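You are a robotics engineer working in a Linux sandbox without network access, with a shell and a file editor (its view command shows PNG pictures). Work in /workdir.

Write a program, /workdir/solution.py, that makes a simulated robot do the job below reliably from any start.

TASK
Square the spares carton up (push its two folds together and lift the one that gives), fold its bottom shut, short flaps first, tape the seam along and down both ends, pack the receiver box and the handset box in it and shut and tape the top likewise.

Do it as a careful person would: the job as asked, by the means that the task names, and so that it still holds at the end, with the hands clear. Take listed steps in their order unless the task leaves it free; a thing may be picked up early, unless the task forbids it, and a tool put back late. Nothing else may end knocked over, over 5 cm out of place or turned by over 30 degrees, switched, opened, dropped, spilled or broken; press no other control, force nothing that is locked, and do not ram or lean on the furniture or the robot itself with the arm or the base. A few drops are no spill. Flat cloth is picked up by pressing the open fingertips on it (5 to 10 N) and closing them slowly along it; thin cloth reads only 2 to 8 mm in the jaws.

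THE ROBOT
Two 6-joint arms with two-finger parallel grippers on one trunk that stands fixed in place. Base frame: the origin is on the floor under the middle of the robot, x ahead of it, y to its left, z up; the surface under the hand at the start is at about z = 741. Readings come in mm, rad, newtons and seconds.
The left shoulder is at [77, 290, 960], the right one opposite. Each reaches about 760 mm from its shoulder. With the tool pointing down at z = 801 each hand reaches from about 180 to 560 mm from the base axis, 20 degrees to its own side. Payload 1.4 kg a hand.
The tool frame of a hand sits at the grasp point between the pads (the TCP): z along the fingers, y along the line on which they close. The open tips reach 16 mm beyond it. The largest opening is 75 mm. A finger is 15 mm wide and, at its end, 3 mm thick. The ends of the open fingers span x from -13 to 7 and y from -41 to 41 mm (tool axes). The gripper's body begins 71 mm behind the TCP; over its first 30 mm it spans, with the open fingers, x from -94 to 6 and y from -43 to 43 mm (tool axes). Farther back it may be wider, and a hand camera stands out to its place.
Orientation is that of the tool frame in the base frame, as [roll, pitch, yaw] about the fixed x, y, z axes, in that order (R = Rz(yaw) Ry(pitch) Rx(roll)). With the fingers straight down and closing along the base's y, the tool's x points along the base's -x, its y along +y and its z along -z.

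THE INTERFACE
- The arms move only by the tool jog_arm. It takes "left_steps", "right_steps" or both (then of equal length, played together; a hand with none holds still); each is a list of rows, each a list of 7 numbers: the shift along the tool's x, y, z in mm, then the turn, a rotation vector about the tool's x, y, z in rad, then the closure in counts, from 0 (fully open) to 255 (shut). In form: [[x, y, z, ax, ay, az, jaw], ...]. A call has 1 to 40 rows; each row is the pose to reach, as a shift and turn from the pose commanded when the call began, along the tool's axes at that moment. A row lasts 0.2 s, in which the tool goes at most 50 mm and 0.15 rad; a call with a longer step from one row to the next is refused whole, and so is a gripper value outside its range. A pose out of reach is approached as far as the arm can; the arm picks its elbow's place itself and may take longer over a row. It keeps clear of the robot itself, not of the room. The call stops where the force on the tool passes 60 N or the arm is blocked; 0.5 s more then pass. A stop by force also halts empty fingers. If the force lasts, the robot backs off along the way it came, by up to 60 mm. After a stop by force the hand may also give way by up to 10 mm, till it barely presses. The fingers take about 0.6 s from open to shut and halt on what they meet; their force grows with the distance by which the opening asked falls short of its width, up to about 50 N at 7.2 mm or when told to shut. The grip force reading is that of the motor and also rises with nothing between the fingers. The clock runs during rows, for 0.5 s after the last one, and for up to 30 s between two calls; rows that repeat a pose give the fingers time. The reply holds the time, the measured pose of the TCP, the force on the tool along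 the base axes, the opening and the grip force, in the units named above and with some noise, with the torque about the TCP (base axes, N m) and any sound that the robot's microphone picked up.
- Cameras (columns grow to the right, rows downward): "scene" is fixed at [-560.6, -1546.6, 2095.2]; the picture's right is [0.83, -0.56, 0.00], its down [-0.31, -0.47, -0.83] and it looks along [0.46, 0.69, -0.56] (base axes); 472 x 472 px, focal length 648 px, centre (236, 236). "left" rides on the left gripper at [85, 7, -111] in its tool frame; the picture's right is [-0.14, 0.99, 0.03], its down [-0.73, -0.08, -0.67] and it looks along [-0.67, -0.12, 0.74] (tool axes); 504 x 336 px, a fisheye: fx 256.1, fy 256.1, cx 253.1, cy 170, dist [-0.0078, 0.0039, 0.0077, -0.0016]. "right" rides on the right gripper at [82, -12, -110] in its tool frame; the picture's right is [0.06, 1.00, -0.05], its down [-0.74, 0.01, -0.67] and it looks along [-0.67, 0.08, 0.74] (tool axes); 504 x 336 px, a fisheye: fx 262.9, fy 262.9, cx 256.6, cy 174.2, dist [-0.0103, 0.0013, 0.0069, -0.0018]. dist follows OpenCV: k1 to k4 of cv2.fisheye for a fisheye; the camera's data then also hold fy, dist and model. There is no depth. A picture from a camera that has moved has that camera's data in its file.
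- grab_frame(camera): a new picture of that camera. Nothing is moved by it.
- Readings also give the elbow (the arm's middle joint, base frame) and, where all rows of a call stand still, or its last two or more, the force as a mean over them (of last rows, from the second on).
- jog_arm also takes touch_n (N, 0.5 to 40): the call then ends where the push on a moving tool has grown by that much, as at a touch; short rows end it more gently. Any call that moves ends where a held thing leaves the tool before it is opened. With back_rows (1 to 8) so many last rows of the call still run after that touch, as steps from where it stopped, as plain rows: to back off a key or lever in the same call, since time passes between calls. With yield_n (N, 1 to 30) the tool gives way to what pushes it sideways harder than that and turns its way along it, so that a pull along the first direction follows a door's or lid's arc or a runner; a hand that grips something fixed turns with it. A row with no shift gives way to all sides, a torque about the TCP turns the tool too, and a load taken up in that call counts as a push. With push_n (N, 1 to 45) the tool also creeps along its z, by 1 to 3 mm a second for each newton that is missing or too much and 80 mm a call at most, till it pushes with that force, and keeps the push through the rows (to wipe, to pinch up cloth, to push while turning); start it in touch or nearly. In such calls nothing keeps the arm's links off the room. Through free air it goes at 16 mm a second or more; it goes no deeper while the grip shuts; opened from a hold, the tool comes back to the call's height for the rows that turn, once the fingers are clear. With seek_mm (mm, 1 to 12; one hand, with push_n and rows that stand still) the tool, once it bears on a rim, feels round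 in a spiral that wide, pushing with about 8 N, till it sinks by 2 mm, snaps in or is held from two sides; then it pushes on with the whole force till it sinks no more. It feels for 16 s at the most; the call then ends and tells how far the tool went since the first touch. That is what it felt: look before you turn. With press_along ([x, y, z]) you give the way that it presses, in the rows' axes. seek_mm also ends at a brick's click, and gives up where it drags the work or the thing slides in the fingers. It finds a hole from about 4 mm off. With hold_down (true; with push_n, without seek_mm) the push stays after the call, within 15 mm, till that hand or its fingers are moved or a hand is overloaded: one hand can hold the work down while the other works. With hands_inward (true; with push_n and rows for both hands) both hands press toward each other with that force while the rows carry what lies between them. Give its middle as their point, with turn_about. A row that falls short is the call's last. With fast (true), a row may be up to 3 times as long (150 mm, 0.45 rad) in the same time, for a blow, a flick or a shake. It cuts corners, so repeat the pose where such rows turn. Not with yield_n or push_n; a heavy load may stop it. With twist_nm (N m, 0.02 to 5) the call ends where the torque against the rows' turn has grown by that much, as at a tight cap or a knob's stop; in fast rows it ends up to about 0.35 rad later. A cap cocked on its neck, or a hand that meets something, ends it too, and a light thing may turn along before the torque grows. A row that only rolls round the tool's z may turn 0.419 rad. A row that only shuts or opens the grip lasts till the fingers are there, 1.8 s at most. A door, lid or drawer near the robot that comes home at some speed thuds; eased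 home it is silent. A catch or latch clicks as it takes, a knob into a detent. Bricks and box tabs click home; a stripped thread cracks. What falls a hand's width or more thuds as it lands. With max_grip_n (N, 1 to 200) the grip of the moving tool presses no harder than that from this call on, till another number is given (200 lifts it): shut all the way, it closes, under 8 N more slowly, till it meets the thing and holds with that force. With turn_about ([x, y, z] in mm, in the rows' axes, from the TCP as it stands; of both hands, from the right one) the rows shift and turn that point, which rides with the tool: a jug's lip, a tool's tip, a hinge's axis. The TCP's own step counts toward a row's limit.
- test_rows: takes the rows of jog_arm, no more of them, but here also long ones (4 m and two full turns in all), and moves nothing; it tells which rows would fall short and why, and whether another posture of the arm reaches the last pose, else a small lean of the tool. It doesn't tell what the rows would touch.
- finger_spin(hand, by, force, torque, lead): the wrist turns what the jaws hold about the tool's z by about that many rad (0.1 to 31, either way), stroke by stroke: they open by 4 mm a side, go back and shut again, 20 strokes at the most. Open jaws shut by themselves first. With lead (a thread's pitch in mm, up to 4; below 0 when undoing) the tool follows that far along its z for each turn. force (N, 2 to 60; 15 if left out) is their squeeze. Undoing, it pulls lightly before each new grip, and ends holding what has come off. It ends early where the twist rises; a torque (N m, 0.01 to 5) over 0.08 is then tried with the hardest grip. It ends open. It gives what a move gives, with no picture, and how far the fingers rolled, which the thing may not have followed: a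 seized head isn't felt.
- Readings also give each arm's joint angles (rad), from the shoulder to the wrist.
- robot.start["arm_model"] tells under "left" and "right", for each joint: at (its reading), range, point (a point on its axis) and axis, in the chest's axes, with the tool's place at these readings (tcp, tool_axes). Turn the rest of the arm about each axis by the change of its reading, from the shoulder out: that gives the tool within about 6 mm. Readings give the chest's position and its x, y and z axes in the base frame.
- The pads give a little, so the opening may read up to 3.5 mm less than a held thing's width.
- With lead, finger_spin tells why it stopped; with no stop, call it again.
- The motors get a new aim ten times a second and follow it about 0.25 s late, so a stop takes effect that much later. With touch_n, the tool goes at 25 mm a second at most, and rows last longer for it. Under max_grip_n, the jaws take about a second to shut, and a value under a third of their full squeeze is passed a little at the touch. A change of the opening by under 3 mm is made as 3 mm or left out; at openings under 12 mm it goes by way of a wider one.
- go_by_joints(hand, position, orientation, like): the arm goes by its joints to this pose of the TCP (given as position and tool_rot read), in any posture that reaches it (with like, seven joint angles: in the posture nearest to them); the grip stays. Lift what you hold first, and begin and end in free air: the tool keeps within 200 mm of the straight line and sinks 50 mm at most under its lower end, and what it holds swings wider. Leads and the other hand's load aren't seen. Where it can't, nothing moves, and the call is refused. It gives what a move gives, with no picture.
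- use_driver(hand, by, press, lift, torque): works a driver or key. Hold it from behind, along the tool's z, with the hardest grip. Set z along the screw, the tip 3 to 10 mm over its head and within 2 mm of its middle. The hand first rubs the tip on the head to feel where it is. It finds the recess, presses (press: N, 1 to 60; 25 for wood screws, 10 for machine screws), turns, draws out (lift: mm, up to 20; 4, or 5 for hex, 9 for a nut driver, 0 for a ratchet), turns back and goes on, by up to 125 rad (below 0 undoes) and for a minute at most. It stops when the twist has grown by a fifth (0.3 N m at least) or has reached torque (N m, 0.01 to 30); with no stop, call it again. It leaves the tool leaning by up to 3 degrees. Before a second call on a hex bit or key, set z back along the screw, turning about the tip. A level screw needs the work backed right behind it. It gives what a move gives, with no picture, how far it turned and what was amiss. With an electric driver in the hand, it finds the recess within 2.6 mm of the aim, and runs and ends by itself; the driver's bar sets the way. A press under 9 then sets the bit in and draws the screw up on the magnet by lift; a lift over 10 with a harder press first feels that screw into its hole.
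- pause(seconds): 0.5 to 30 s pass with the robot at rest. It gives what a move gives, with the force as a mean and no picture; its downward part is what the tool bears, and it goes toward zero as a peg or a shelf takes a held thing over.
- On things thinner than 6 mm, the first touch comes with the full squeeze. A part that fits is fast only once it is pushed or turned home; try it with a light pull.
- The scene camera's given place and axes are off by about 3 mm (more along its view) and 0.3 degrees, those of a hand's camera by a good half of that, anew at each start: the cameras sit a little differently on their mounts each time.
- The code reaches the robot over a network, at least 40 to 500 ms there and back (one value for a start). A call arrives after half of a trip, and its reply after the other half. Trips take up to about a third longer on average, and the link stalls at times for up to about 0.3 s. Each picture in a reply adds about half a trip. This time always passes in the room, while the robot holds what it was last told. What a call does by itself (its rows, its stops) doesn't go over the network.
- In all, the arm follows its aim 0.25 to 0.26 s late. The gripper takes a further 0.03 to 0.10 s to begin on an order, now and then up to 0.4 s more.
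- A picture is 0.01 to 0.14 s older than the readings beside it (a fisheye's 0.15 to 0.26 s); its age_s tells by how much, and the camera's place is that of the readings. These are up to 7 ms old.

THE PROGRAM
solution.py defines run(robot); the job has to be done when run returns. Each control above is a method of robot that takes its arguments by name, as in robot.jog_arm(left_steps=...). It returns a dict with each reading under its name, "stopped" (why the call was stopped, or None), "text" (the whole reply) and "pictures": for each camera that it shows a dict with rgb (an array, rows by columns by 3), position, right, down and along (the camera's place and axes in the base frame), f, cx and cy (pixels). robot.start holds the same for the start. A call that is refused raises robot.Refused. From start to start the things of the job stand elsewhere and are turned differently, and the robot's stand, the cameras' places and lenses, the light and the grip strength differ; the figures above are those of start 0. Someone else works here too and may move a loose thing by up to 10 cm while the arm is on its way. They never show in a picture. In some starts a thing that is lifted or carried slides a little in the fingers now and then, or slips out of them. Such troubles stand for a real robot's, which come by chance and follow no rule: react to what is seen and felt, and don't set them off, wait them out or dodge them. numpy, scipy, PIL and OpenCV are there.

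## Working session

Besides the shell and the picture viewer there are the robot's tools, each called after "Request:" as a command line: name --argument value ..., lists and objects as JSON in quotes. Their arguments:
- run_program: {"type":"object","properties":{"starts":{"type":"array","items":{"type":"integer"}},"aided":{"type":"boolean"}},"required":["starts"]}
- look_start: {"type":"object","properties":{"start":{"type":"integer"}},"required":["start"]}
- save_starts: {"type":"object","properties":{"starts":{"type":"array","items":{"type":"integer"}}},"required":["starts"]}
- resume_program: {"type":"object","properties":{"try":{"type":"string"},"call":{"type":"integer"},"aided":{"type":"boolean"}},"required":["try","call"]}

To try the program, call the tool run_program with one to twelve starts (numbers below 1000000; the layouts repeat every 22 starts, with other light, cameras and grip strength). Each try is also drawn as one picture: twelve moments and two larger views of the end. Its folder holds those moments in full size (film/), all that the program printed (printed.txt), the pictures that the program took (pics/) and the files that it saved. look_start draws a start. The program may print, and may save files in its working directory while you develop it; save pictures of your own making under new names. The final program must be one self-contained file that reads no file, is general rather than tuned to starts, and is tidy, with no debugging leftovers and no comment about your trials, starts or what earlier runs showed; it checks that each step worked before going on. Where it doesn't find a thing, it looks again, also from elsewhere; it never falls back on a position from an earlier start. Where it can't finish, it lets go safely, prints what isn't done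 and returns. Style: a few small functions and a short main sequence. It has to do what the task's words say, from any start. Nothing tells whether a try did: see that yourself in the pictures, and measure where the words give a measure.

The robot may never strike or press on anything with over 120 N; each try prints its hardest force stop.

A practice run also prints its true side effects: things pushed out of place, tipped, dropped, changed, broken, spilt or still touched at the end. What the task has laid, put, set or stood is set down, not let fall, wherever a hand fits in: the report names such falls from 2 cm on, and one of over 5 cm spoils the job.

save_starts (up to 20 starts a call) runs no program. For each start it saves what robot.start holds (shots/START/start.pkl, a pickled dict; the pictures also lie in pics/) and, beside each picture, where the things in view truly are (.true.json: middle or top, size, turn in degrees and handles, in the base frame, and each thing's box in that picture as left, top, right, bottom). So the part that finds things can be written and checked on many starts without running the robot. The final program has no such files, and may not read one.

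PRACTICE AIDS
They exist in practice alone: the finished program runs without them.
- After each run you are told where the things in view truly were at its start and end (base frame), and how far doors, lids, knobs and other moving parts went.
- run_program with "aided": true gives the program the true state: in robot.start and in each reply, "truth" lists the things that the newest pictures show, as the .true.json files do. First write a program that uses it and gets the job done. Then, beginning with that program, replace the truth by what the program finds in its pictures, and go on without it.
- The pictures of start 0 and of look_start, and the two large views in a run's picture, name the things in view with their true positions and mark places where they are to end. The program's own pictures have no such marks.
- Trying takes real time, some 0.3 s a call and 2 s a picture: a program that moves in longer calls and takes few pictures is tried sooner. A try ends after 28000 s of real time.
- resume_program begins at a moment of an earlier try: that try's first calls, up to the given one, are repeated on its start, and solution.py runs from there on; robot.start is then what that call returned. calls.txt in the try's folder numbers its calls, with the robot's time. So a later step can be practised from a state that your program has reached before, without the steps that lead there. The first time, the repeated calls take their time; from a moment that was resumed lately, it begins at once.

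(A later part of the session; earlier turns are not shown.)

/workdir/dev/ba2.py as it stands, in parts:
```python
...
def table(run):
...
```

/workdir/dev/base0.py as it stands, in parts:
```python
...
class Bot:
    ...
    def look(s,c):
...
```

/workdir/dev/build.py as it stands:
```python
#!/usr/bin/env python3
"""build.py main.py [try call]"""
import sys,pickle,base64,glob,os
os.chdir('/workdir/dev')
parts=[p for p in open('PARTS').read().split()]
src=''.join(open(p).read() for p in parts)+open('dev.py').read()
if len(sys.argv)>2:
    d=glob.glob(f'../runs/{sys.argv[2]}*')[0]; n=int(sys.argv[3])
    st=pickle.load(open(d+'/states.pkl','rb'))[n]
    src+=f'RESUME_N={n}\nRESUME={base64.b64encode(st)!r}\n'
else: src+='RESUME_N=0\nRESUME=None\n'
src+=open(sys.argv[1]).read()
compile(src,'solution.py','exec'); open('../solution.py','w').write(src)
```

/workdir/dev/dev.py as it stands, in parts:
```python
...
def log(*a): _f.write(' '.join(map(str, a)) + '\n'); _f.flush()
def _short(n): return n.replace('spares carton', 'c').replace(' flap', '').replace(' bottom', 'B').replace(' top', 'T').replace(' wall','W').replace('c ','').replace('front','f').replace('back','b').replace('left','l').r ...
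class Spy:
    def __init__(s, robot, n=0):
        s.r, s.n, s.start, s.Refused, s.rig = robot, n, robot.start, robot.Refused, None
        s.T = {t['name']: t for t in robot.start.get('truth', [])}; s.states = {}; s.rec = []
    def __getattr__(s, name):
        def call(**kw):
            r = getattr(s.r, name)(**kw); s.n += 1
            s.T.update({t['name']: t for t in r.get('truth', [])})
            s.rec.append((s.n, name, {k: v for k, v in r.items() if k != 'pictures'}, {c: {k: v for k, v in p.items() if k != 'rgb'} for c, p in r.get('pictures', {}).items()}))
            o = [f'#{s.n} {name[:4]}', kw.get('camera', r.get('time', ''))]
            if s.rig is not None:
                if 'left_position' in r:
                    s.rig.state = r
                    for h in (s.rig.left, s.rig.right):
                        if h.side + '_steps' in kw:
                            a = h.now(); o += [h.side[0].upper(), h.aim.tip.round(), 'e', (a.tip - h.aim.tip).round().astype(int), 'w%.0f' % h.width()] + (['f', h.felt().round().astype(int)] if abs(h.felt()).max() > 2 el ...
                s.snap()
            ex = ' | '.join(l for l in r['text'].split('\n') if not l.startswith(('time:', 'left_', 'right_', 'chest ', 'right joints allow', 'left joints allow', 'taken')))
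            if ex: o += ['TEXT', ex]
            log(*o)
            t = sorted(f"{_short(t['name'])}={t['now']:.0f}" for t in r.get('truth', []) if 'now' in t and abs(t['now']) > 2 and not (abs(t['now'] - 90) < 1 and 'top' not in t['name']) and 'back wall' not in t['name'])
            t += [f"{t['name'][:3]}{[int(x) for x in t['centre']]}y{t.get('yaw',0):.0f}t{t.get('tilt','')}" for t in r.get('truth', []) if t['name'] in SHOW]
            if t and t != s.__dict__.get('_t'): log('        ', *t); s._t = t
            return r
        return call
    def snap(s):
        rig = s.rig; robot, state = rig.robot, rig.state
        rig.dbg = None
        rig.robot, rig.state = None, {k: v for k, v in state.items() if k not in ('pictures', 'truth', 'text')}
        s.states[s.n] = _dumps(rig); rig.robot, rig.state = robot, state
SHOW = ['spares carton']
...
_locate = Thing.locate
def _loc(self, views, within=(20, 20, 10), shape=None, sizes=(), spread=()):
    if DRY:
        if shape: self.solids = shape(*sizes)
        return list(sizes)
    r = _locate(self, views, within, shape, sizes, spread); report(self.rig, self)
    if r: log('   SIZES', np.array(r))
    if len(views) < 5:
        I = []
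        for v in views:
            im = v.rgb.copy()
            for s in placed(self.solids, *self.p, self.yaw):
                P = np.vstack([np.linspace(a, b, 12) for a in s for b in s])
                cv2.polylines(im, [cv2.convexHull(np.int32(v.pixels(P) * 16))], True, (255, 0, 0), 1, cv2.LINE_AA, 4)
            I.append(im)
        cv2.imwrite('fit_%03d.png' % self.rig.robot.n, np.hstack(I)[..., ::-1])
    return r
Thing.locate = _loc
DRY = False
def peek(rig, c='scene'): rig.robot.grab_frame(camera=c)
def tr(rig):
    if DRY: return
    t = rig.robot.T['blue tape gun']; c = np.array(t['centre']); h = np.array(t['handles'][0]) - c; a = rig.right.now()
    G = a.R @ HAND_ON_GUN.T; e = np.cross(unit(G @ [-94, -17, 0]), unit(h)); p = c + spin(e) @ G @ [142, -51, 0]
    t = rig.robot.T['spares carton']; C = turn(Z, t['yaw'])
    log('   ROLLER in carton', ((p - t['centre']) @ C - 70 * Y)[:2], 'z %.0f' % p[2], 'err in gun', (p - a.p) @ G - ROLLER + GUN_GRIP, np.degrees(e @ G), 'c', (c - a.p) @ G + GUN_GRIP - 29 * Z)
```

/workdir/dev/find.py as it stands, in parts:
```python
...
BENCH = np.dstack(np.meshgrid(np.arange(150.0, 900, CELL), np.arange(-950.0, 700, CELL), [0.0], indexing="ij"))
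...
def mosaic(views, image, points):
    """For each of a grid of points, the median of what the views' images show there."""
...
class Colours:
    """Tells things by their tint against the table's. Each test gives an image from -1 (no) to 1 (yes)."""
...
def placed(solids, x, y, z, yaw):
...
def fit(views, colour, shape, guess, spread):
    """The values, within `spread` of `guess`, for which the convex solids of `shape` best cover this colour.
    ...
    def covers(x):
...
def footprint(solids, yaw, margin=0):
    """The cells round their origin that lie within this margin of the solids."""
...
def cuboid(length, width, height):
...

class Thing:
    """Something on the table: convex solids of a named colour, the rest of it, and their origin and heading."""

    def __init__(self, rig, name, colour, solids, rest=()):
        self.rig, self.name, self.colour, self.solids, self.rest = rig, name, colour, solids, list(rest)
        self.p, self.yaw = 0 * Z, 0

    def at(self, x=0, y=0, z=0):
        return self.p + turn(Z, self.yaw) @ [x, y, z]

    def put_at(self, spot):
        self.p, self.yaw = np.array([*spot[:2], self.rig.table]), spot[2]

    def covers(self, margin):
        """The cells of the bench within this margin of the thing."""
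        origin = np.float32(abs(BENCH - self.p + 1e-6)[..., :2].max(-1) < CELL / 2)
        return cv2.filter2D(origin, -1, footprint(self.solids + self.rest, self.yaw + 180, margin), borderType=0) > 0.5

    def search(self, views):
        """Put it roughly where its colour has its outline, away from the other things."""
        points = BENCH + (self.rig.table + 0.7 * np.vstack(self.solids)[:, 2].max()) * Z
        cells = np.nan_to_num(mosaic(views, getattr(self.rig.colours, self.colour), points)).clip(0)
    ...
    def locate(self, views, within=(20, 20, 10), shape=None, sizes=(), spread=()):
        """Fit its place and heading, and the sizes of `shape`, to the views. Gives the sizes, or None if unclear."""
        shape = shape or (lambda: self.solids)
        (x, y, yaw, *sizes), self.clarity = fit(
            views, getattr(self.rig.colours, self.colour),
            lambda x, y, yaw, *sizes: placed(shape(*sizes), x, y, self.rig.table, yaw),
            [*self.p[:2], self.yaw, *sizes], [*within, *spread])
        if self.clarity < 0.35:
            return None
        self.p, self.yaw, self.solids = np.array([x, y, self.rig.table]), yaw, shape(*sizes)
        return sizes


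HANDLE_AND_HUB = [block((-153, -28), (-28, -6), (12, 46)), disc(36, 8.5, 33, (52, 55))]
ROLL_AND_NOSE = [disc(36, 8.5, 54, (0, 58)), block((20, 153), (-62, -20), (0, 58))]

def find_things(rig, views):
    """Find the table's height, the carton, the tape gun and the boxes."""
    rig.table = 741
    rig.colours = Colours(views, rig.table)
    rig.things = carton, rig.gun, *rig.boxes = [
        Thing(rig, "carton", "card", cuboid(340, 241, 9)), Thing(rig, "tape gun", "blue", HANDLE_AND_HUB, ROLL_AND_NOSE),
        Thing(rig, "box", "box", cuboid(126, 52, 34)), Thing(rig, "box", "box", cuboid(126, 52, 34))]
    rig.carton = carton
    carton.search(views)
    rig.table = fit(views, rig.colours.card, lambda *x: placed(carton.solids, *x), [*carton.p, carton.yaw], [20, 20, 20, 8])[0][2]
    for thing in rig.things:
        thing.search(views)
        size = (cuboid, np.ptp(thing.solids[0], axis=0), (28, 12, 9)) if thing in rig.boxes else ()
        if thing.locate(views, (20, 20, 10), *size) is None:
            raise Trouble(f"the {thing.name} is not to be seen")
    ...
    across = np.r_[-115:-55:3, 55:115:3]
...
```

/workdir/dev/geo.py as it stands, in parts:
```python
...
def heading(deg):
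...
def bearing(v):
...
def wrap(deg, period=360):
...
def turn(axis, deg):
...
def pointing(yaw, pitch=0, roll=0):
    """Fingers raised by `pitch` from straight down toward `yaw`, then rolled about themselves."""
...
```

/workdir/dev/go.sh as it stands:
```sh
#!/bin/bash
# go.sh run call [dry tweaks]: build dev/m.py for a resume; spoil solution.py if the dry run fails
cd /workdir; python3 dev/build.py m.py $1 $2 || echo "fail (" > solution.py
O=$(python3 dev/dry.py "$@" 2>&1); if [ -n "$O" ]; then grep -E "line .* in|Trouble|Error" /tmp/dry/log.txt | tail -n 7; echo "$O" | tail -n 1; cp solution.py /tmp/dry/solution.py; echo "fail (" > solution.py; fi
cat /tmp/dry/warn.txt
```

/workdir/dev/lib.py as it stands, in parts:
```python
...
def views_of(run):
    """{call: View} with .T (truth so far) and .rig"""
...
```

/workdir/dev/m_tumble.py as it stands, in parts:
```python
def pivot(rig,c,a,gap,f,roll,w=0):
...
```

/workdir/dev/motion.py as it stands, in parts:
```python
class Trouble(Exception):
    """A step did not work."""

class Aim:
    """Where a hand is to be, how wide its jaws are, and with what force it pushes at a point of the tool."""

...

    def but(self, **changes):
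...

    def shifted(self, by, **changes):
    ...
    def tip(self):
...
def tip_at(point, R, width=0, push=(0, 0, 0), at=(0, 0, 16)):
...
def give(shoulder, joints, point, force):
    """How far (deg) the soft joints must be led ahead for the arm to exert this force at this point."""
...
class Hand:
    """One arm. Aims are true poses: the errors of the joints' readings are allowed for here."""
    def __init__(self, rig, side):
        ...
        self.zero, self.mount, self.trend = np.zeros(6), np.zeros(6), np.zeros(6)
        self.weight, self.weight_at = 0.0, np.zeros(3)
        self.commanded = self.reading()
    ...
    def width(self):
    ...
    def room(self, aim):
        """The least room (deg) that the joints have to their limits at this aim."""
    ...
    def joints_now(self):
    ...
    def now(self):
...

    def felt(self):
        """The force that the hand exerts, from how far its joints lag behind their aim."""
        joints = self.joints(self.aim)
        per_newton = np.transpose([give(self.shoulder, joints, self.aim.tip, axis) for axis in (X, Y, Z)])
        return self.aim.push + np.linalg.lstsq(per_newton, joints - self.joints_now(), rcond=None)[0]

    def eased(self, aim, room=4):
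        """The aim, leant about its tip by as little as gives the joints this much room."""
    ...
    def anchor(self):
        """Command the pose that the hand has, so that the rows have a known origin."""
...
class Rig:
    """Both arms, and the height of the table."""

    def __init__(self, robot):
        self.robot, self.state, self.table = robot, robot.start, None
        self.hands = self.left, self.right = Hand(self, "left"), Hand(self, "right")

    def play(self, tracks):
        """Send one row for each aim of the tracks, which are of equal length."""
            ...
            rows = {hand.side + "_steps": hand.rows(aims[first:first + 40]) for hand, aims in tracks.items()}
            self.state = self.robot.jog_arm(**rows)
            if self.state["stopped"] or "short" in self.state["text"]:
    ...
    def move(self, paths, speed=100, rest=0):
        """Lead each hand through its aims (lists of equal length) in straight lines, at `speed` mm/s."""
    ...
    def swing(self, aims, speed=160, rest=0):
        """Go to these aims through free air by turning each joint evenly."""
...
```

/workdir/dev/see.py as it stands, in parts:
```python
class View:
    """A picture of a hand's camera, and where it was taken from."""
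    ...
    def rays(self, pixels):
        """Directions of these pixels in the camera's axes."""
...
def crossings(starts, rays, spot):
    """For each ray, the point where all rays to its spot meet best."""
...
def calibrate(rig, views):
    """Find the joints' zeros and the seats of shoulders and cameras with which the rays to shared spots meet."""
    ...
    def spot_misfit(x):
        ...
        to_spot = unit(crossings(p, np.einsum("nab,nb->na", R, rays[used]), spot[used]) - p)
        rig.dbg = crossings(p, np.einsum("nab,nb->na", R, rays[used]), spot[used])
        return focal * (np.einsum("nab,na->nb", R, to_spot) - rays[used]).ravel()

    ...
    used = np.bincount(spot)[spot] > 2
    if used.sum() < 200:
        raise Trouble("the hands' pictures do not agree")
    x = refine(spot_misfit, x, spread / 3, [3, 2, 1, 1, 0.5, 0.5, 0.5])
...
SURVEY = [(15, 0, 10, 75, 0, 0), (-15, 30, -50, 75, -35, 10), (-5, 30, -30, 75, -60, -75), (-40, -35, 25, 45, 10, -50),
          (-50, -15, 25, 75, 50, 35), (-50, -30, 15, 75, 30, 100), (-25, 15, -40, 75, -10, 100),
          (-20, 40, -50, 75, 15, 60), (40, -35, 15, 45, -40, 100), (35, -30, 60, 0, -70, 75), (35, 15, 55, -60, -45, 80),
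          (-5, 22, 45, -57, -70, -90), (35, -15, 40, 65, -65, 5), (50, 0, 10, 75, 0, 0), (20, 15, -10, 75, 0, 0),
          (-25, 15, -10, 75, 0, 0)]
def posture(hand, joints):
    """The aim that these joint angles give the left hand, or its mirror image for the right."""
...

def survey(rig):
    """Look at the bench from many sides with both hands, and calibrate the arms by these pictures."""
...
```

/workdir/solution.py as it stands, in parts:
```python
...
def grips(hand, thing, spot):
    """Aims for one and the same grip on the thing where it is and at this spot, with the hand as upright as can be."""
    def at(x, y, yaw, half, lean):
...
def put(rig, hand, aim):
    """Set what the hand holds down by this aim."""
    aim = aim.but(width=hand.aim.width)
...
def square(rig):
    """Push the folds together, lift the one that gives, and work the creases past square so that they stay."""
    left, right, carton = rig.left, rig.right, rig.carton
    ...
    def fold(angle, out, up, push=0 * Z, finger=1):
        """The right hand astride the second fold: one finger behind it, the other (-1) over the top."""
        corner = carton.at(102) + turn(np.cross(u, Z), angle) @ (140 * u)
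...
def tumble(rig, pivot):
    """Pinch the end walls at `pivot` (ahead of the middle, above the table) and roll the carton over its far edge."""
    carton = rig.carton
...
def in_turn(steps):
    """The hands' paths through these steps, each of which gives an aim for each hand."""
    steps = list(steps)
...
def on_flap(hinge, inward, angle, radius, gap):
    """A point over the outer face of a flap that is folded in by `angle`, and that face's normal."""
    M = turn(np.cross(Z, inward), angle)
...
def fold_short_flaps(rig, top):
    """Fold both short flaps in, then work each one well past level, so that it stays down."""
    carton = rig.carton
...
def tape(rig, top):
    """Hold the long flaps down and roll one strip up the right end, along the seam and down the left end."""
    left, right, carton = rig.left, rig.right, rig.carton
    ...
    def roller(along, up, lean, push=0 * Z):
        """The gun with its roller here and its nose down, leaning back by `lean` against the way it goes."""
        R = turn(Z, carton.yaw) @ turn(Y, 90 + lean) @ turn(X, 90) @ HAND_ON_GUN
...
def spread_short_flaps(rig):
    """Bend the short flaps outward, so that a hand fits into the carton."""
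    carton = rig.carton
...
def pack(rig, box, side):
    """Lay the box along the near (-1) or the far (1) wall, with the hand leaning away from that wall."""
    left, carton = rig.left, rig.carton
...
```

View /workdir/v/a.png

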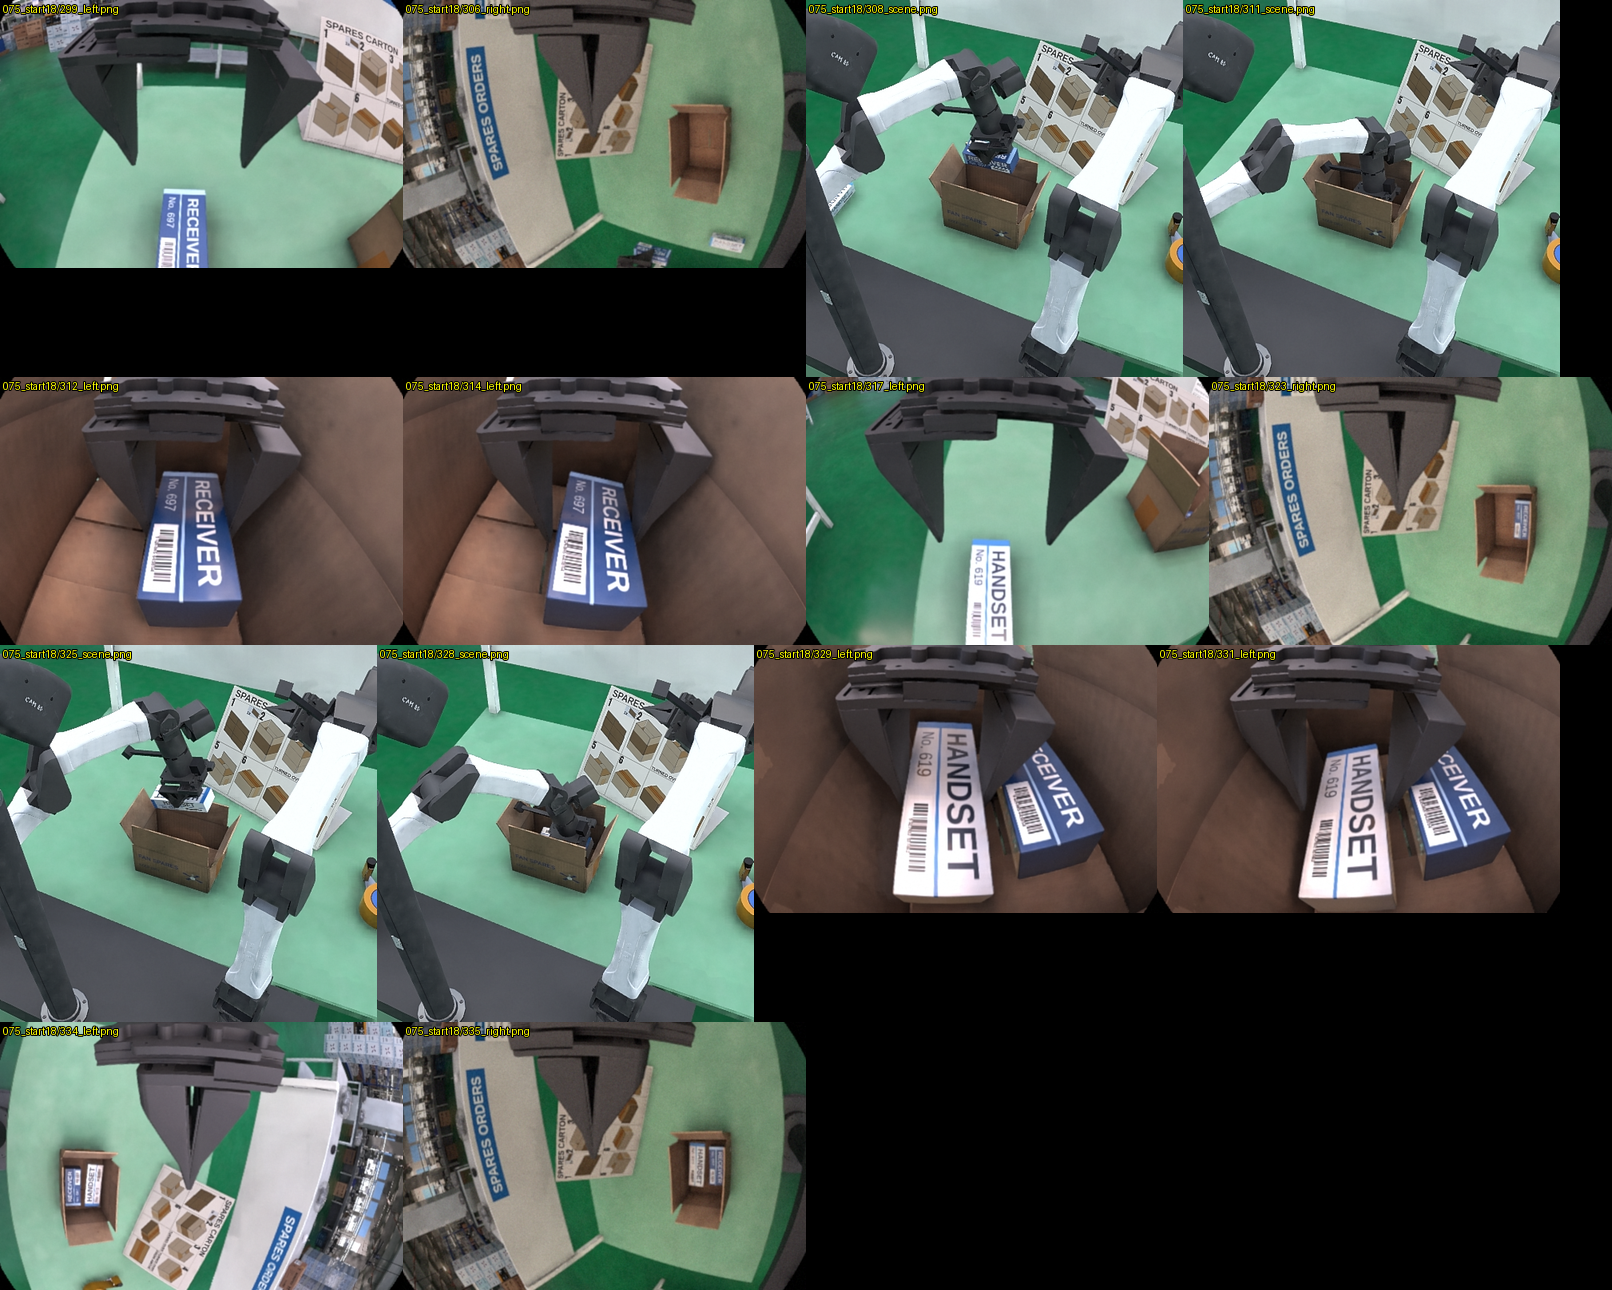

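```bash
cd /workdir && cp dev/job.py dev/job_old.py && python3 - <<'E'
s=open('dev/motion.py').read()
s=s.replace('''class Aim:''','''def check(holds, trouble):
    if not holds:
        raise Trouble(trouble)


class Aim:''')
s=s.replace("self.weight, self.weight_at = 0.0, np.zeros(3)","self.weight, self.weight_at, self.taken_at = 0.0, np.zeros(3), None")
s=s.replace('''    def felt(self):
        """The force that the hand exerts, from how far its joints lag behind their aim."""
        joints = self.joints(self.aim)
        per_newton = np.transpose([give(self.shoulder, joints, self.aim.tip, axis) for axis in (X, Y, Z)])
        return self.aim.push + np.linalg.lstsq(per_newton, joints - self.joints_now(), rcond=None)[0]
''','''    def off(self):
        return np.linalg.norm(self.now().tip - self.aim.tip)
''')
s=s.replace('''    """Both arms, and the height of the table."""''','''    """Both arms, and what is known of the bench."""''')
s=s.replace("self.robot, self.state, self.table = robot, robot.start, None",'self.robot, self.state, self.heard, self.things = robot, robot.start, "", []')
s=s.replace("def play(self, tracks):","def play(self, tracks, **options):").replace("self.robot.jog_arm(**rows)","self.robot.jog_arm(**rows, **options)\n            self.heard += self.state[\"text\"].partition(\"heard:\")[2].partition(\"\\n\")[0]")
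open('dev/motion.py','w').write(s)
s=open('dev/dev.py').read()
s=s.replace("class Spy:",'''def felt(self):
    joints = self.joints(self.aim)
    per_newton = np.transpose([give(self.shoulder, joints, self.aim.tip, axis) for axis in (X, Y, Z)])
    return self.aim.push + np.linalg.lstsq(per_newton, joints - self.joints_now(), rcond=None)[0]
Hand.felt = felt
def print(*a): log('PRINT', *a); builtins.print(*a)
class Spy:''')
s=s.replace("o = [f'#{s.n} {name[:4]}', kw.get('camera', r.get('time', ''))]","who = [f.name for f in traceback.extract_stack()[:-1] if f.name not in ('play', 'move', 'swing', '__init__', '<listcomp>', 'look', 'grasp', 'stroke')][-1]\n            o = [f'#{s.n} {who[:12]}', kw.get('camera', '%.0f' % r.get('time', 0))]")
s=s.replace("            log(*o)\n","            if name != 'grab_frame': log(*o)\n")
s=s.replace("rig.dbg = None\n        ","")
open('dev/dev.py','w').write(s)
s=open('dev/see.py').read()
s=s.replace('''        rig.dbg = crossings(p, np.einsum("nab,nb->na", R, rays[used]), spot[used])\n''','')
s=s.replace('''    if used.sum() < 200:
        raise Trouble("the hands' pictures do not agree")''','''    check(used.sum() > 200, "the hands' pictures do not agree")''')
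i=s.index("def survey(rig)")
s=s[:i]+'''def look(rig, postures):
    """The pictures that the empty hands take in these postures."""
    hands, views = [hand for hand in rig.hands if not hand.weight], []
    for joints in postures:
        rig.swing({hand: posture(hand, joints) for hand in hands}, rest=2)
        views += [View(hand) for hand in hands]
    return views


def survey(rig):
    """Look at the bench from many sides with both hands, and calibrate the arms by these pictures."""
    for hand in rig.hands:
        hand.anchor()
    views = look(rig, SURVEY)
    calibrate(rig, views)
    for hand in rig.hands:
        hand.aim = hand.now()
    return views
'''
open('dev/see.py','w').write(s)

s=open('dev/find.py').read()
i,j=s.index("class Thing:"),s.index("    def at(self")
s=s[:i]+'''class Thing:
    """Something on the table: convex solids of a named colour, the rest of it, and their origin and heading.

    What can be carried has a point to grip it by, the force (N) for that grip and a weight (N).
    """

    def __init__(self, rig, name, colour, solids, rest=(), grip=(0, 0, 30), force=12, weight=2.5):
        self.rig, self.name, self.colour, self.solids, self.rest = rig, name, colour, solids, list(rest)
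        self.p, self.yaw, self.grip, self.force, self.weight = 0 * Z, 0, grip, force, weight

    def is_at(self, spot, mm=30, deg=10):
        return np.linalg.norm(self.p[:2] - spot[:2]) < mm and abs(wrap(self.yaw - spot[2])) < deg

'''+s[j:]
s=s.replace("if self.clarity < 0.35:","if self.clarity < 0.5 or (abs(self.p[:2] - [x, y]) > 0.93 * within[0]).any():")
s=s.replace("within=(20, 20, 10)","within=(30, 30, 15)")
i=s.index("def find_things")
s=s[:i].rstrip()+'''
ROLLER, GUN_GRIP = np.array([142, -51, 29]), (-50, -17, 26)


def find_things(rig):
    """Find the table, the carton, the tape gun and the boxes."""
    views, rig.table = survey(rig), 741
    rig.colours = Colours(views, rig.table)
    rig.things = carton, rig.gun, *rig.boxes = [
        Thing(rig, "carton", "card", cuboid(340, 241, 9)),
        Thing(rig, "tape gun", "blue", HANDLE_AND_HUB, ROLL_AND_NOSE, GUN_GRIP, 200, 4),
        Thing(rig, "box", "box", cuboid(126, 52, 34)), Thing(rig, "box", "box", cuboid(126, 52, 34))]
    rig.carton = carton
    carton.search(views)
    rig.table = fit(views, rig.colours.card, lambda *x: placed(carton.solids, *x), [*carton.p, carton.yaw], [20, 20, 20, 8])[0][2]
    rig.top = mosaic(views, rig.colours.bare, BENCH + rig.table * Z) > 0
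    for thing in rig.things:
        thing.search(views)
        size = (cuboid, np.ptp(thing.solids[0], axis=0), (28, 12, 9)) if thing in rig.boxes else ()
        check(thing.locate(views, (30, 30, 15), *size) is not None, f"the {thing.name} is not to be seen")
        thing.home = (*thing.p[:2], thing.yaw)
        rig.top |= thing.covers(30)
    # The slits between the upper flaps lie nearer to the fold that stays down.
    across = np.r_[-115:-55:3, 55:115:3]
    points = np.array([[carton.at(along, y, 9) for y in across] for along in np.r_[-40:-20, 20:40]])
    near, far = np.nanmean(mosaic(views, tints, points)[..., 2], axis=1).reshape(2, -1).min(1)
    carton.yaw = wrap(carton.yaw + 180 * (far < near))
    rig.boxes.sort(key=lambda box: np.nanmean(mosaic(views, tints, BENCH[box.covers(0)][None] + box.at(z=30) * Z) @ [0, -2, 1]))
    rig.boxes[0].name, rig.boxes[1].name = "receiver box", "handset box"
'''
open('dev/find.py','w').write(s)
s=open('dev/dev.py').read().replace("within=(20, 20, 10)","within=(30, 30, 15)"); open('dev/dev.py','w').write(s)
E
cat > dev/handle.py <<'E'


def grips(hand, thing, spot):
    """Aims for one and the same grip on the thing where it is and at this spot, with the hand as upright as can be."""
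    def at(x, y, yaw, half, lean):
        p = [x, y, hand.rig.table] + turn(Z, yaw) @ thing.grip
        for tilt in sorted(range(-50, 51, 5), key=abs):
            aim = Aim(p, turn(heading(yaw), tilt) @ pointing(yaw + half, lean), 75, at=0 * Z)
            if hand.room(aim.shifted(30 * Z)) > 6:
                return abs(tilt) + abs(lean) / 4, aim
        return 999, None

    options = [(*at(*thing.p[:2], thing.yaw, half, lean), *at(*spot[:2], spot[2] + end, half, lean))
               for half in (0, 180) for end in {0, 180 * (not thing.rest)} for lean in range(-40, 41, 10)]
    aims = min(options, key=lambda option: sum(option[::2]))[1::2]
    check(all(aims), f"the {thing.name} is out of reach")
    return aims


def grasp(rig, hand, force):
    rig.play({hand: [hand.aim.but(width=0)] * 6}, max_grip_n=force)


def take(rig, hand, thing, grip):
    """Look at the thing from close by, and lift it by the aim that `grip` then gives."""
    rig.swing({hand: grip().shifted(140 * Z)}, rest=2)
    check(thing.locate([View(hand)]) is not None, f"the {thing.name} is not where it was")
    aim = grip()
    rig.move({hand: [aim.shifted(45 * Z), aim]})
    check(hand.off() < 12, f"the fingers do not get round the {thing.name}")
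    grasp(rig, hand, thing.force)
    check(abs(hand.width() - np.ptp(thing.solids[0][:, 1])) < 12, f"the {thing.name} is not in the fingers")
    hand.weight, hand.weight_at, hand.taken_at = thing.weight, (thing.at(z=25) - aim.p) @ aim.R, aim
    rig.move({hand: hand.aim.shifted(70 * Z)})


def put(rig, hand, aim):
    """Set what the hand holds down by this aim."""
    rig.swing({hand: aim.shifted(max(70, hand.aim.p[2] - aim.p[2] - 100) * Z, width=0)})
    rig.move({hand: [aim.shifted(45 * Z, width=0), aim.shifted(-2 * Z, width=0)]})
    hand.weight = 0
    rig.move({hand: aim}, rest=3)
    rig.move({hand: [aim.shifted(45 * Z), aim.shifted(140 * Z)]})


def carry(rig, hand, thing, spot):
    if not thing.is_at(spot, 20):
        take(rig, hand, thing, lambda: grips(hand, thing, spot)[0])
        put(rig, hand, grips(hand, thing, spot)[1])
        thing.put_at(spot)
        check(thing.locate([View(hand)]) is not None, f"the {thing.name} is not where it was put")


def park(rig, box):
    """Put the box on a free part of the table, to the left of the work."""
    free = cv2.morphologyEx(np.uint8(rig.top), cv2.MORPH_CLOSE, np.ones((5, 5)))
    for other in set(rig.things) - {box}:
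        free[other.covers(25)] = 0
    fits = cv2.filter2D(1 - np.float32(free), -1, footprint(box.solids, 0)) < 0.5
    check(fits.any(), "there is no room on the table")
    spot = min(BENCH[fits], key=lambda p: np.linalg.norm(p - [420, 350, 0]) + 10 * max(0, 320 - p[1]))
    carry(rig, rig.left, box, (*spot[:2], 0))


def let_go(rig):
    """Take the hands off the work, and put back what they carry."""
    for hand in rig.hands:
        hand.weight *= hand.width() > 8
        aim = hand.now().but(push=0 * Z, width=0 if hand.weight else max(hand.width(), 20))
        rig.move({hand: aim}, rest=2)
        aim = aim.shifted(aim.R @ (-30 * Z) * (not hand.weight))
        rig.move({hand: [aim, aim.shifted(max(0, rig.table + 270 - aim.tip[2]) * Z)]})
    for hand in rig.hands:
        if hand.weight:
            put(rig, hand, hand.taken_at)


def look_round(rig):
    """Find the tape gun and the boxes anew, wherever they have got to."""
    views = look(rig, SURVEY[::-1])
    for thing in rig.things[1:]:
        if thing.locate(views) is None:
            thing.search(views)
            thing.locate(views)
E
cat > dev/job.py <<'E'


WATCH = (10, 10, -35, 75, -55, -95), (25, 0, -30, 75, -65, -80)
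FLAT_SPOT, WORK_SPOT, FOLDING_SPOT, TAPING_SPOT = (445, -50, -90), (460, -10, -90), (515, -110, -42), (480, -30, -32)
GUN_SPOT, HAND_ON_GUN = (490, -550, 56), pointing(180, -12)
FLAT, BOTTOM_UP, UPRIGHT = 11, 173, 104


def in_turn(steps):
    """The hands' paths through these steps, each of which gives an aim for each hand."""
    steps = list(steps)
    return {hand: [step[hand] for step in steps] for hand in steps[0]}


def tube(angle):
    """The carton lying on a long wall, with its end walls raised to this angle."""
    lean = 140 * np.array([np.cos(np.radians(angle)), 0, np.sin(np.radians(angle))])
    return [np.vstack([cuboid(206, 241, 6)[0] + share * lean - lean * X / 2 for share in (0, 1)])]


def on_flap(hinge, inward, angle, radius, gap):
    """A point over the outer face of a flap that is folded in by `angle`, and that face's normal."""
    M = turn(np.cross(Z, inward), angle)
    return hinge + M @ (radius * Z - (4 + gap) * inward), -M @ inward


def standing(top, short, near, far):
    """The carton on end, with walls up to `top` and the short and the two long flaps folded in by these angles."""
    plates = cuboid(200, 140, 6) if top == UPRIGHT else []
    for inward, angle in ((X, short), (-X, short), (Y, near), (-Y, far)):
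        hinge, across = (top - 5) * Z - inward * [99, 70, 0], np.cross(Z, inward) * [102, 71, 0]
        wall = [hinge - 4 * inward, hinge * (X + Y) - 4 * inward]
        for ends in (wall, [on_flap(hinge, inward, angle, radius, 0)[0] for radius in (0, 70)]):
            plates.append(np.vstack([ends + across, ends - across]))
    return plates


def see_carton(rig, *shape):
    """Locate the carton from above. Gives the sizes of `shape`."""
    for joints in WATCH:
        sizes = rig.carton.locate(look(rig, [joints]), (130, 130, 50), *shape)
        if sizes is not None:
            return sizes
    raise Trouble("the carton does not look as it should")


def see_flaps(rig, top):
    return see_carton(rig, lambda *angles: standing(top, *angles), (25, 40, 40), (65, 50, 50))


def drag(rig, spot, top):
    """Press on the carton and slide it to this spot. From near by, both hands also turn it by up to 60 degrees."""
    carton, start = rig.carton, rig.carton.p
    both = carton.is_at(spot, 80, 181)
    by = both * np.clip(1.1 * wrap(spot[2] - carton.yaw), -60, 60)
    carton.put_at((*spot[:2], carton.yaw + by))

    def tips(share, up=0, force=0):
        middle = start + share * (carton.p - start) + (top + up) * Z
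        return {hand: tip_at(middle + both * 75 * heading(90 * hand.sign + (share - 0.5) * by),
                             pointing(-35 * hand.sign, 25), 0, -force * Z) for hand in rig.hands[not both:]}

    rig.swing(tips(0, 60))
    rig.move(in_turn([tips(0), *(tips(share, 0, 5) for share in (0, 0.25, 0.5, 0.75, 1)), tips(1), tips(1, 60)]), 60)


def slide(rig, spot, top):
    for _ in range(6):
        see_carton(rig)
        if rig.carton.is_at(spot):
            return
        drag(rig, spot, top)
    raise Trouble("the carton does not slide")


def push_folds(rig):
    """Push the folds together, lift the one that gives, and work the creases past square so that they stay."""
    left, right, carton = rig.left, rig.right, rig.carton
    carton.p, u = carton.at(-70), heading(carton.yaw)

    def stop(along, push=0 * Z, up=0):
        return tip_at(carton.at(along - 15, z=up), pointing(carton.yaw, 50, -90), 0, push)

    def fold(angle, out, up, push=0 * Z, finger=1):
        """The right hand astride the second fold: one finger behind it, the other (-1) over the top."""
        corner = carton.at(87) + turn(np.cross(u, Z), angle) @ (140 * u)
        return tip_at(corner + out * u + up * Z, pointing(carton.yaw + 180, 22, 90), 70, push, (0, -35 * finger, 16))

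    rig.swing({left: stop(-102, up=60), right: fold(0, 50, 60)})
    rig.move({left: stop(-102, -2 * Z), right: fold(0, 50, -2, -2 * Z)})
    carton.p[2] = right.now().tip[2]
    rig.move({right: [fold(0, 40, 9), fold(0, -4, 9)]}, 40)
    rig.move({left: stop(-102, 16 * u - 14 * Z), right: fold(8, -2, 4, -18 * u)}, 40, rest=2)
    rig.move({left: stop(-102, 10 * u - 10 * Z), right: fold(16, -2, 0, -12 * u)}, 30)
    rig.move({left: stop(-102, 5 * u - 6 * Z), right: fold(30, -4, -6, -6 * u)}, 40)
    rig.move({left: stop(-102, 2 * u - 5 * Z), right: fold(50, -4, -10, -3 * u)}, 40)
    check(right.off() < 25, "the fold does not give")
    rig.move({right: [fold(angle, -4, -10, -3 * u) for angle in (70, 90, 108)]}, 40)
    rig.move({right: fold(108, -65, 4, -2 * u - 10 * Z, -1)}, 40)
    rig.move({left: stop(-210, up=15), right: fold(125, -65, 4, -8 * Z, -1)}, 60)
    rig.move({right: fold(136, -65, 4, -8 * Z, -1)}, 40, rest=10)
    rig.move({right: [fold(angle, -65, 4, finger=-1) for angle in (120, 105, 90)]}, 50)
    rig.move({left: stop(-220, up=150), right: right.aim.shifted(40 * u + 60 * Z)})


def square_up(rig):
    if see_carton(rig, tube, [55], [53])[0] < 25:
        slide(rig, FLAT_SPOT, FLAT)
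        push_folds(rig)
    check(abs(see_carton(rig, tube, [55], [53])[0] - 90) < 12, "the carton is not square")


def roll_over(rig, depth, height, pivot):
    """Pinch the end walls at `pivot` (ahead of the middle, above the table) and roll the carton over its far edge."""
    carton = rig.carton
    start, yaw = carton.at(0, pivot[0]), carton.yaw
    carton.put_at(WORK_SPOT)
    end = carton.at(0, pivot[1] - height / 2)

    def tips(share, force=0, gap=0, up=0):
        rise = heading(90 * share) @ [pivot[1], depth / 2 - pivot[0], 0]
        middle, way = start + share * (end - start) + (rise + up) * Z, yaw + share * wrap(carton.yaw - yaw)
        return {hand: tip_at(middle - (104 + gap) * hand.sign * heading(way),
                             pointing(way + 90 - 80 * hand.sign, 78, -hand.sign * (55 + 90 * share)),
                             0, force * hand.sign * heading(way)) for hand in rig.hands}

    rig.swing(tips(0, gap=80, up=130))
    rig.move(tips(0, gap=30))
    rig.move(tips(0), 50)
    rig.move(in_turn(tips(share, 6, up=3 * (0 < share < 1)) for share in np.linspace(0, 1, 10)), 60)
    rig.move(in_turn([tips(1), tips(1, gap=30)]), 50)
    rig.move(tips(1, gap=80, up=80))


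def tumble(rig, depth, height, pivot):
    """Give the carton, which is so deep and so high, a quarter turn away from the robot."""
    def turned():
        return see_carton(rig, lambda share: cuboid(206, depth + share * (height - depth),
                                                    height + share * (depth - height)), [0.5], [0.5])[0] > 0.5

    if not turned():
        roll_over(rig, depth, height, pivot)
        check(turned(), "the carton has not rolled over")


def fold_short_flaps(rig, top):
    """Fold both short flaps in, then work each one well past level, so that it stays down."""
    carton = rig.carton

    def press(hand, angle, pitch, force=0, radius=50, gap=0):
        inward = hand.sign * heading(carton.yaw)
        point, normal = on_flap(carton.at(z=top - 6) - 100 * inward, inward, angle, radius, gap)
        return tip_at(point, pointing(bearing(inward), pitch), 56, -force * normal)

    def both(*args, **kwargs):
        return {hand: press(hand, *args, **kwargs) for hand in rig.hands}

    rig.swing(both(0, 74, radius=130, gap=65))
    rig.move(both(0, 74, radius=44, gap=55))
    rig.move(in_turn(both(angle, pitch, force, 54) for angle, pitch, force in (
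        (-25, 74, 0), (0, 74, 0), (8, 74, 3), (15, 74, 5), (30, 63, 7), (65, 38, 6), (90, 38, 5))), 50)
    for hand, other in itertools.permutations(rig.hands):
        rig.move({other: press(other, 100, 60, 5, 38)}, 60)
        rig.move({hand: [press(hand, 90, 10, 4), press(hand, 115, 0, 4), press(hand, 140, 0, 4)]}, 60, rest=50)
        rig.move({hand: [press(hand, 115, 0), press(hand, 95, 10), press(hand, 90, 38)]}, 60)
        rig.move({other: press(other, 90, 60, 0, 38)}, 60)
    rig.move({hand: hand.aim.shifted(40 * Z) for hand in rig.hands})
    rig.move(both(0, 60, radius=130, gap=20))


def fold_long_flap(rig, top, side, start):
    """Pinch the near (0) or far (1) flap at its left end and roll it in. Leaves the carton at the taping spot."""
    left, carton = rig.left, rig.carton

    def pinch(angle, width=0, back=0, force=0):
        inward = heading(carton.yaw + 90 - 180 * side)
        M = turn(np.cross(Z, inward), angle)
        return Aim(carton.at(-88 - back, z=top - 4) - 72 * inward + M @ (54 * Z), M @ pointing(carton.yaw, 65),
                   width, -force * Z, 0 * Z)

    rig.swing({left: pinch(start, 36, 70).shifted(60 * Z)})
    rig.move({left: [pinch(start, 36, 55), pinch(start, 36)]})
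    grasp(rig, left, 200)
    check(1.5 < left.width() < 7, "the long flap is not in the fingers")
    carton.put_at(FOLDING_SPOT)
    rig.move({left: pinch(start)})
    for angle in np.linspace(start, 78, 4):
        rig.move({left: pinch(angle, force=10)}, 80)
        check(left.off() < 18, "the long flap does not fold")
    rig.move({left: left.aim}, rest=39)
    rig.move({left: pinch(45)})
    carton.put_at(TAPING_SPOT)
    rig.move({left: [pinch(45), pinch(45, 24)]}, rest=2)
    rig.move({left: [pinch(45, 24, 55), pinch(45, 24, 55).shifted(90 * Z)]})


def fold_shut(rig, top):
    short, *long = see_flaps(rig, top)
    if max(long) < 25:
        fold_short_flaps(rig, top)
        short, *long = see_flaps(rig, top)
        check(short > 30 or top == UPRIGHT, "the short flaps do not stay down")
    for side in (0, 1):
        if long[side] < 25:
            fold_long_flap(rig, top, side, 0)
            short, *long = see_flaps(rig, top)
    check(min(long) > 25, "the long flaps do not stay folded")


def lay_tape(rig, top):
    """Hold the long flaps down and roll one strip up the right end, along the seam and down the left end."""
    left, right, carton = rig.left, rig.right, rig.carton
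    u = heading(carton.yaw)

    def roller(along, up, lean, push=0 * Z):
        """The gun with its roller here and its nose down, leaning back by `lean` against the way it goes."""
        R = turn(Z, carton.yaw) @ turn(Y, 90 + lean) @ turn(X, 90) @ HAND_ON_GUN
        return tip_at(carton.at(along, z=top + up), R, 0, push, (ROLLER - GUN_GRIP) @ HAND_ON_GUN)

    def astride(up, width, push=0 * Z):
        return tip_at(carton.at(-60, z=top + up), pointing(carton.yaw, 30), width, push)

    def beside(up, push=0 * Z):
        return tip_at(carton.at(-10, 50, top + up), turn(u, -28) @ pointing(carton.yaw, 25), 0, push)

    def stroke(sound, *aims):
        rig.heard = ""
        rig.move({right: aims}, 45); tr(rig)
        check(sound in rig.heard and right.off() < 22, "the tape does not run as it should")

    rig.swing({left: astride(85, 72), right: roller(150, 40, 8)})
    rig.move({left: [astride(36, 66), astride(20, 44, -10 * Z), astride(0, 36, -18 * Z)]}, 40)
    check(left.off() < 10, "the long flaps do not shut")
    rig.move({right: [roller(135, -60, 8), roller(115, -60, 8)]}, 60)
    rig.move({left: astride(0, 36, 4 * u - 18 * Z), right: roller(115, -60, 8, -5 * u)}, 40)
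    stroke("rip", roller(115, -6, 8, -5 * u))
    rig.move({left: astride(0, 36, -18 * Z), right: roller(120, -6, 8)}, 40)
    rig.move({right: [roller(120, 28, 8), roller(88, 28, 8), roller(88, 12, 8), roller(88, 12, 8, -6 * Z)]}, 40); tr(rig)
    stroke("rip", roller(20, 12, 8, -6 * Z))
    rig.move({left: [astride(0, 36), astride(20, 36), beside(20), beside(0), beside(0, -20 * Z)]}, 60)
    stroke("rip", roller(-40, 12, -25, -6 * Z), roller(-92, 12, -55, -5 * Z))
    rig.move({right: [roller(-92, 18, -55), roller(-130, 18, -55), roller(-130, -10, -55), roller(-115, -10, -55)]}, 40)
    rig.move({left: beside(0, -4 * u - 20 * Z), right: roller(-115, -10, -55, 5 * u)}, 40)
    stroke("rip", roller(-115, -60, -55, 5 * u))
    stroke("snap", roller(-115, -60, -35, 5 * u))
    rig.move({left: beside(0, -20 * Z), right: roller(-120, -60, -35)}, 40)
    rig.move({left: [beside(0), beside(80)], right: [roller(-145, -60, -35)] * 2}, 60)
    rig.swing({left: posture(left, WATCH[0])})
    rig.move({right: [roller(-145, 60, -35), roller(150, 60, 8)]})


def tape(rig, top):
    gun, right = rig.gun, rig.right
    long = see_flaps(rig, top)[1:]
    if min(long) > 70:
        slide(rig, TAPING_SPOT, top)
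    elif not rig.carton.is_at(TAPING_SPOT):
        fold_long_flap(rig, top, np.argmin(long), min(long))
    if not gun.is_at(GUN_SPOT, 40, 15):
        carry(rig, right, gun, GUN_SPOT)
    take(rig, right, gun, lambda: Aim(gun.at(*GUN_GRIP), turn(Z, gun.yaw) @ HAND_ON_GUN, 75, at=0 * Z))
    rig.move({right: right.aim.shifted([-60, 60, 120])})
    see_carton(rig)
    lay_tape(rig, top)
    put(rig, right, right.taken_at)
    check(min(see_flaps(rig, top)[1:]) > 70, "the tape does not hold")


def spread_short_flaps(rig):
    """Bend the short flaps outward, so that a hand fits into the carton."""
    carton = rig.carton

    def tips(along, up, force=0):
        return {hand: tip_at(carton.at(-along * hand.sign, 0, UPRIGHT + up), pointing(carton.yaw + 90 - 90 * hand.sign, 40),
                             50, -force * (Z + hand.sign * heading(carton.yaw))) for hand in rig.hands}

    see_flaps(rig, UPRIGHT)
    rig.swing(tips(70, 110))
    rig.move(in_turn([tips(70, 45), tips(110, 38, 2), tips(140, 15, 3)]), 60, rest=5)
    rig.move(in_turn([tips(110, 50), tips(110, 110)]))
    check(see_flaps(rig, UPRIGHT)[0] < -15, "the short flaps do not stay spread")


def pack(rig, box, side):
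    """Lay the box along the near (-1) or the far (1) wall, with the hand leaning away from that wall."""
    left, carton = rig.left, rig.carton
    take(rig, left, box, lambda: grips(left, box, WORK_SPOT)[0])
    rig.move({left: left.aim.shifted(140 * Z)})
    see_carton(rig)
    level = grips(left, box, (*carton.at(2, 29 * side)[:2], carton.yaw))[1].but(width=0)
    inside = level.shifted(8 * Z, R=turn(heading(carton.yaw), 15 * side) @ level.R)
    way = [level.but(p=carton.at(z=240)), level.but(p=carton.at(z=150)), inside.shifted(inside.R @ (-45 * Z)), inside]
    rig.swing({left: way[0]})
    rig.move({left: way[1:]}, 60)
    check(left.off() < 14, f"the {box.name} does not go in")
    left.weight, width = 0, left.width() + 9
    rig.things.remove(box)
    rig.move({left: inside.but(width=width)}, rest=3)
    rig.move({left: [aim.but(width=width) for aim in way[::-1]]}, 60)


def attempt(rig, step, *details):
    """Do a step. After trouble, let go, look round and try it again."""
    for _ in range(3):
        try:
            return step(rig, *details)
        except Trouble as trouble:
            print(f"Trying again: {trouble}.")
            let_go(rig)
            look_round(rig)
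    step(rig, *details)


def make_room(rig):
    attempt(rig, find_things)
    for box in sorted(rig.boxes, key=lambda box: -box.p[1]):
        attempt(rig, park, box)
    attempt(rig, slide, FLAT_SPOT, FLAT)
    attempt(rig, carry, rig.right, rig.gun, GUN_SPOT)


def erect(rig):
    attempt(rig, square_up)
    attempt(rig, tumble, 241, 146, (-44, 80))


def seal(rig, top):
    attempt(rig, fold_shut, top)
    attempt(rig, tape, top)


def fill(rig):
    attempt(rig, slide, WORK_SPOT, BOTTOM_UP)
    attempt(rig, tumble, 146, 174, (-52, 140))
    attempt(rig, tumble, 174, 146, (-8, 88))
    attempt(rig, spread_short_flaps)
    for box, side in zip(rig.boxes, (-1, 1)):
        attempt(rig, pack, box, side)


def tidy_up(rig):
    attempt(rig, carry, rig.right, rig.gun, rig.gun.home)
E
echo "geo.py motion.py see.py find.py handle.py job.py" > dev/PARTS
cat > /tmp/c.py <<'E'
import sys; sys.path.insert(0,'/workdir/dev')
from lib import *
for run,n,top in (('068',109,173),('069',128,173),('070',155,173),('073',206,173),('074',233,104),('074',240,104),('075',277,104)):
    V=views_of(run); vs=[V[n],V[n+1]]; rig=vs[1].rig; T=vs[1].T; t=time.time()
    r=rig.carton.locate(vs,(130,130,50),lambda *a:standing(top,*a),(25,40,40),(65,50,50))
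    print(run,n,np.array(r),rig.carton.p,'%.1f %.2f'%(rig.carton.yaw,rig.carton.clarity),'%.1fs'%(time.time()-t),T['spares carton']['centre'],T['spares carton']['yaw'])
E
python3 /tmp/c.py
```

```text
068 109 [ 2.7  7.3 -1.9] [462.1 -10.6 736. ] -90.8 0.80 3.5s [390.0, -9.0, 856.0] -90.0
069 128 [61.   3.6  0.1] [464.8 -16.6 736. ] -88.3 0.84 4.0s [390.0, -19.0, 856.0] -87.0
070 155 [89.  52.  52.8] [485.2 -38.9 736. ] -33.4 0.85 3.8s [445.0, -101.0, 856.0] -32.0
073 206 [88.7 85.3 87.2] [482.4 -40.7 736. ] -32.2 0.87 3.8s [446.0, -103.0, 856.0] -31.0
074 233 [ 2.  78.3  0.5] [465.  -10.9 736. ] -88.6 0.88 2.6s [536.0, -10.0, 787.0] -88.0
074 240 [-25.1  63.    0.9] [464.1 -12.6 736. ] -88.8 0.86 4.0s [534.0, -12.0, 787.0] -88.0
075 277 [-25.5  24.9   0.2] [461.5  -0.5 736. ] -86.6 0.84 4.2s [532.0, 2.0, 787.0] -86.0
```

```bash
cd /workdir && python3 - <<'E'
s=open('dev/job.py').read()
s=s.replace('''def see_flaps(rig, top):
    return see_carton(rig, lambda *angles: standing(top, *angles), (25, 40, 40), (65, 50, 50))''','''def see_flaps(rig, top, long=28):
    return see_carton(rig, lambda *angles: standing(top, *angles), (25, long, long), (65, 32, 32))''')
s=s.replace("    if max(long) < 25:\n","    if short < 20 or max(long) < 25:\n").replace("short > 30 or top == UPRIGHT","short > 20")
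s=s.replace("long = see_flaps(rig, top)[1:]","long = see_flaps(rig, top, 60)[1:]").replace("min(see_flaps(rig, top)[1:]) > 70","min(see_flaps(rig, top, 60)[1:]) > 70")
open('dev/job.py','w').write(s)
s=open('dev/dev.py').read()
s=s.replace("""'z %.0f' % p[2], 'err in gun', (p - a.p) @ G - ROLLER + GUN_GRIP, np.degrees(e @ G), 'c', (c - a.p) @ G + GUN_GRIP - 29 * Z)""","""'z %.0f' % (p[2] - t['centre'][2] - 53), 'in gun', ((p - a.p) @ G - ROLLER + GUN_GRIP).round())""").replace("((p - t['centre']) @ C - 70 * Y)[:2]","((p - t['centre']) @ C - 70 * Y * (1 if t['centre'][2] > 825 else -1))[:2].round()").replace("    if DRY: return\n    t = rig","    if DRY or not rig.robot.T: return\n    t = rig")
s=s.replace("DRY = False\n","""DRY = False
_check = check
def check(holds, trouble):
    if not DRY: _check(holds, trouble)
""")
open('dev/dev.py','w').write(s)
E
cat > dev/m.py <<'E'
SHOW+=['receiver box','handset box']
def attempt(rig,step,*a): return step(rig,*a)
def main(rig):
    L,Rh,c,g=rig.left,rig.right,rig.carton,rig.gun
    c.solids=standing(UPRIGHT,-25,0,0); rig.heard=''; g.force=200; g.home=(558,-539,61)
    for b in rig.boxes: b.grip=(0,0,30); b.force=12
    for b,s in zip(rig.boxes,(-1,1)): pack(rig,b,s)
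    del SHOW[1:]
    if DRY: fold_short_flaps(rig,UPRIGHT); fold_long_flap(rig,UPRIGHT,0,0); fold_long_flap(rig,UPRIGHT,1,0)
    seal(rig,UPRIGHT); tidy_up(rig); peek(rig)
E
dev/go.sh 074 241
```

```text
  File "/workdir/solution.py", line 1113, in run
  File "/workdir/solution.py", line 1166, in main
  File "/workdir/solution.py", line 995, in pack
  File "/workdir/solution.py", line 655, in take
  File "/workdir/solution.py", line 645, in grasp
TypeError: play() got an unexpected keyword argument 'max_grip_n'
TypeError: play() got an unexpected keyword argument 'max_grip_n'
```

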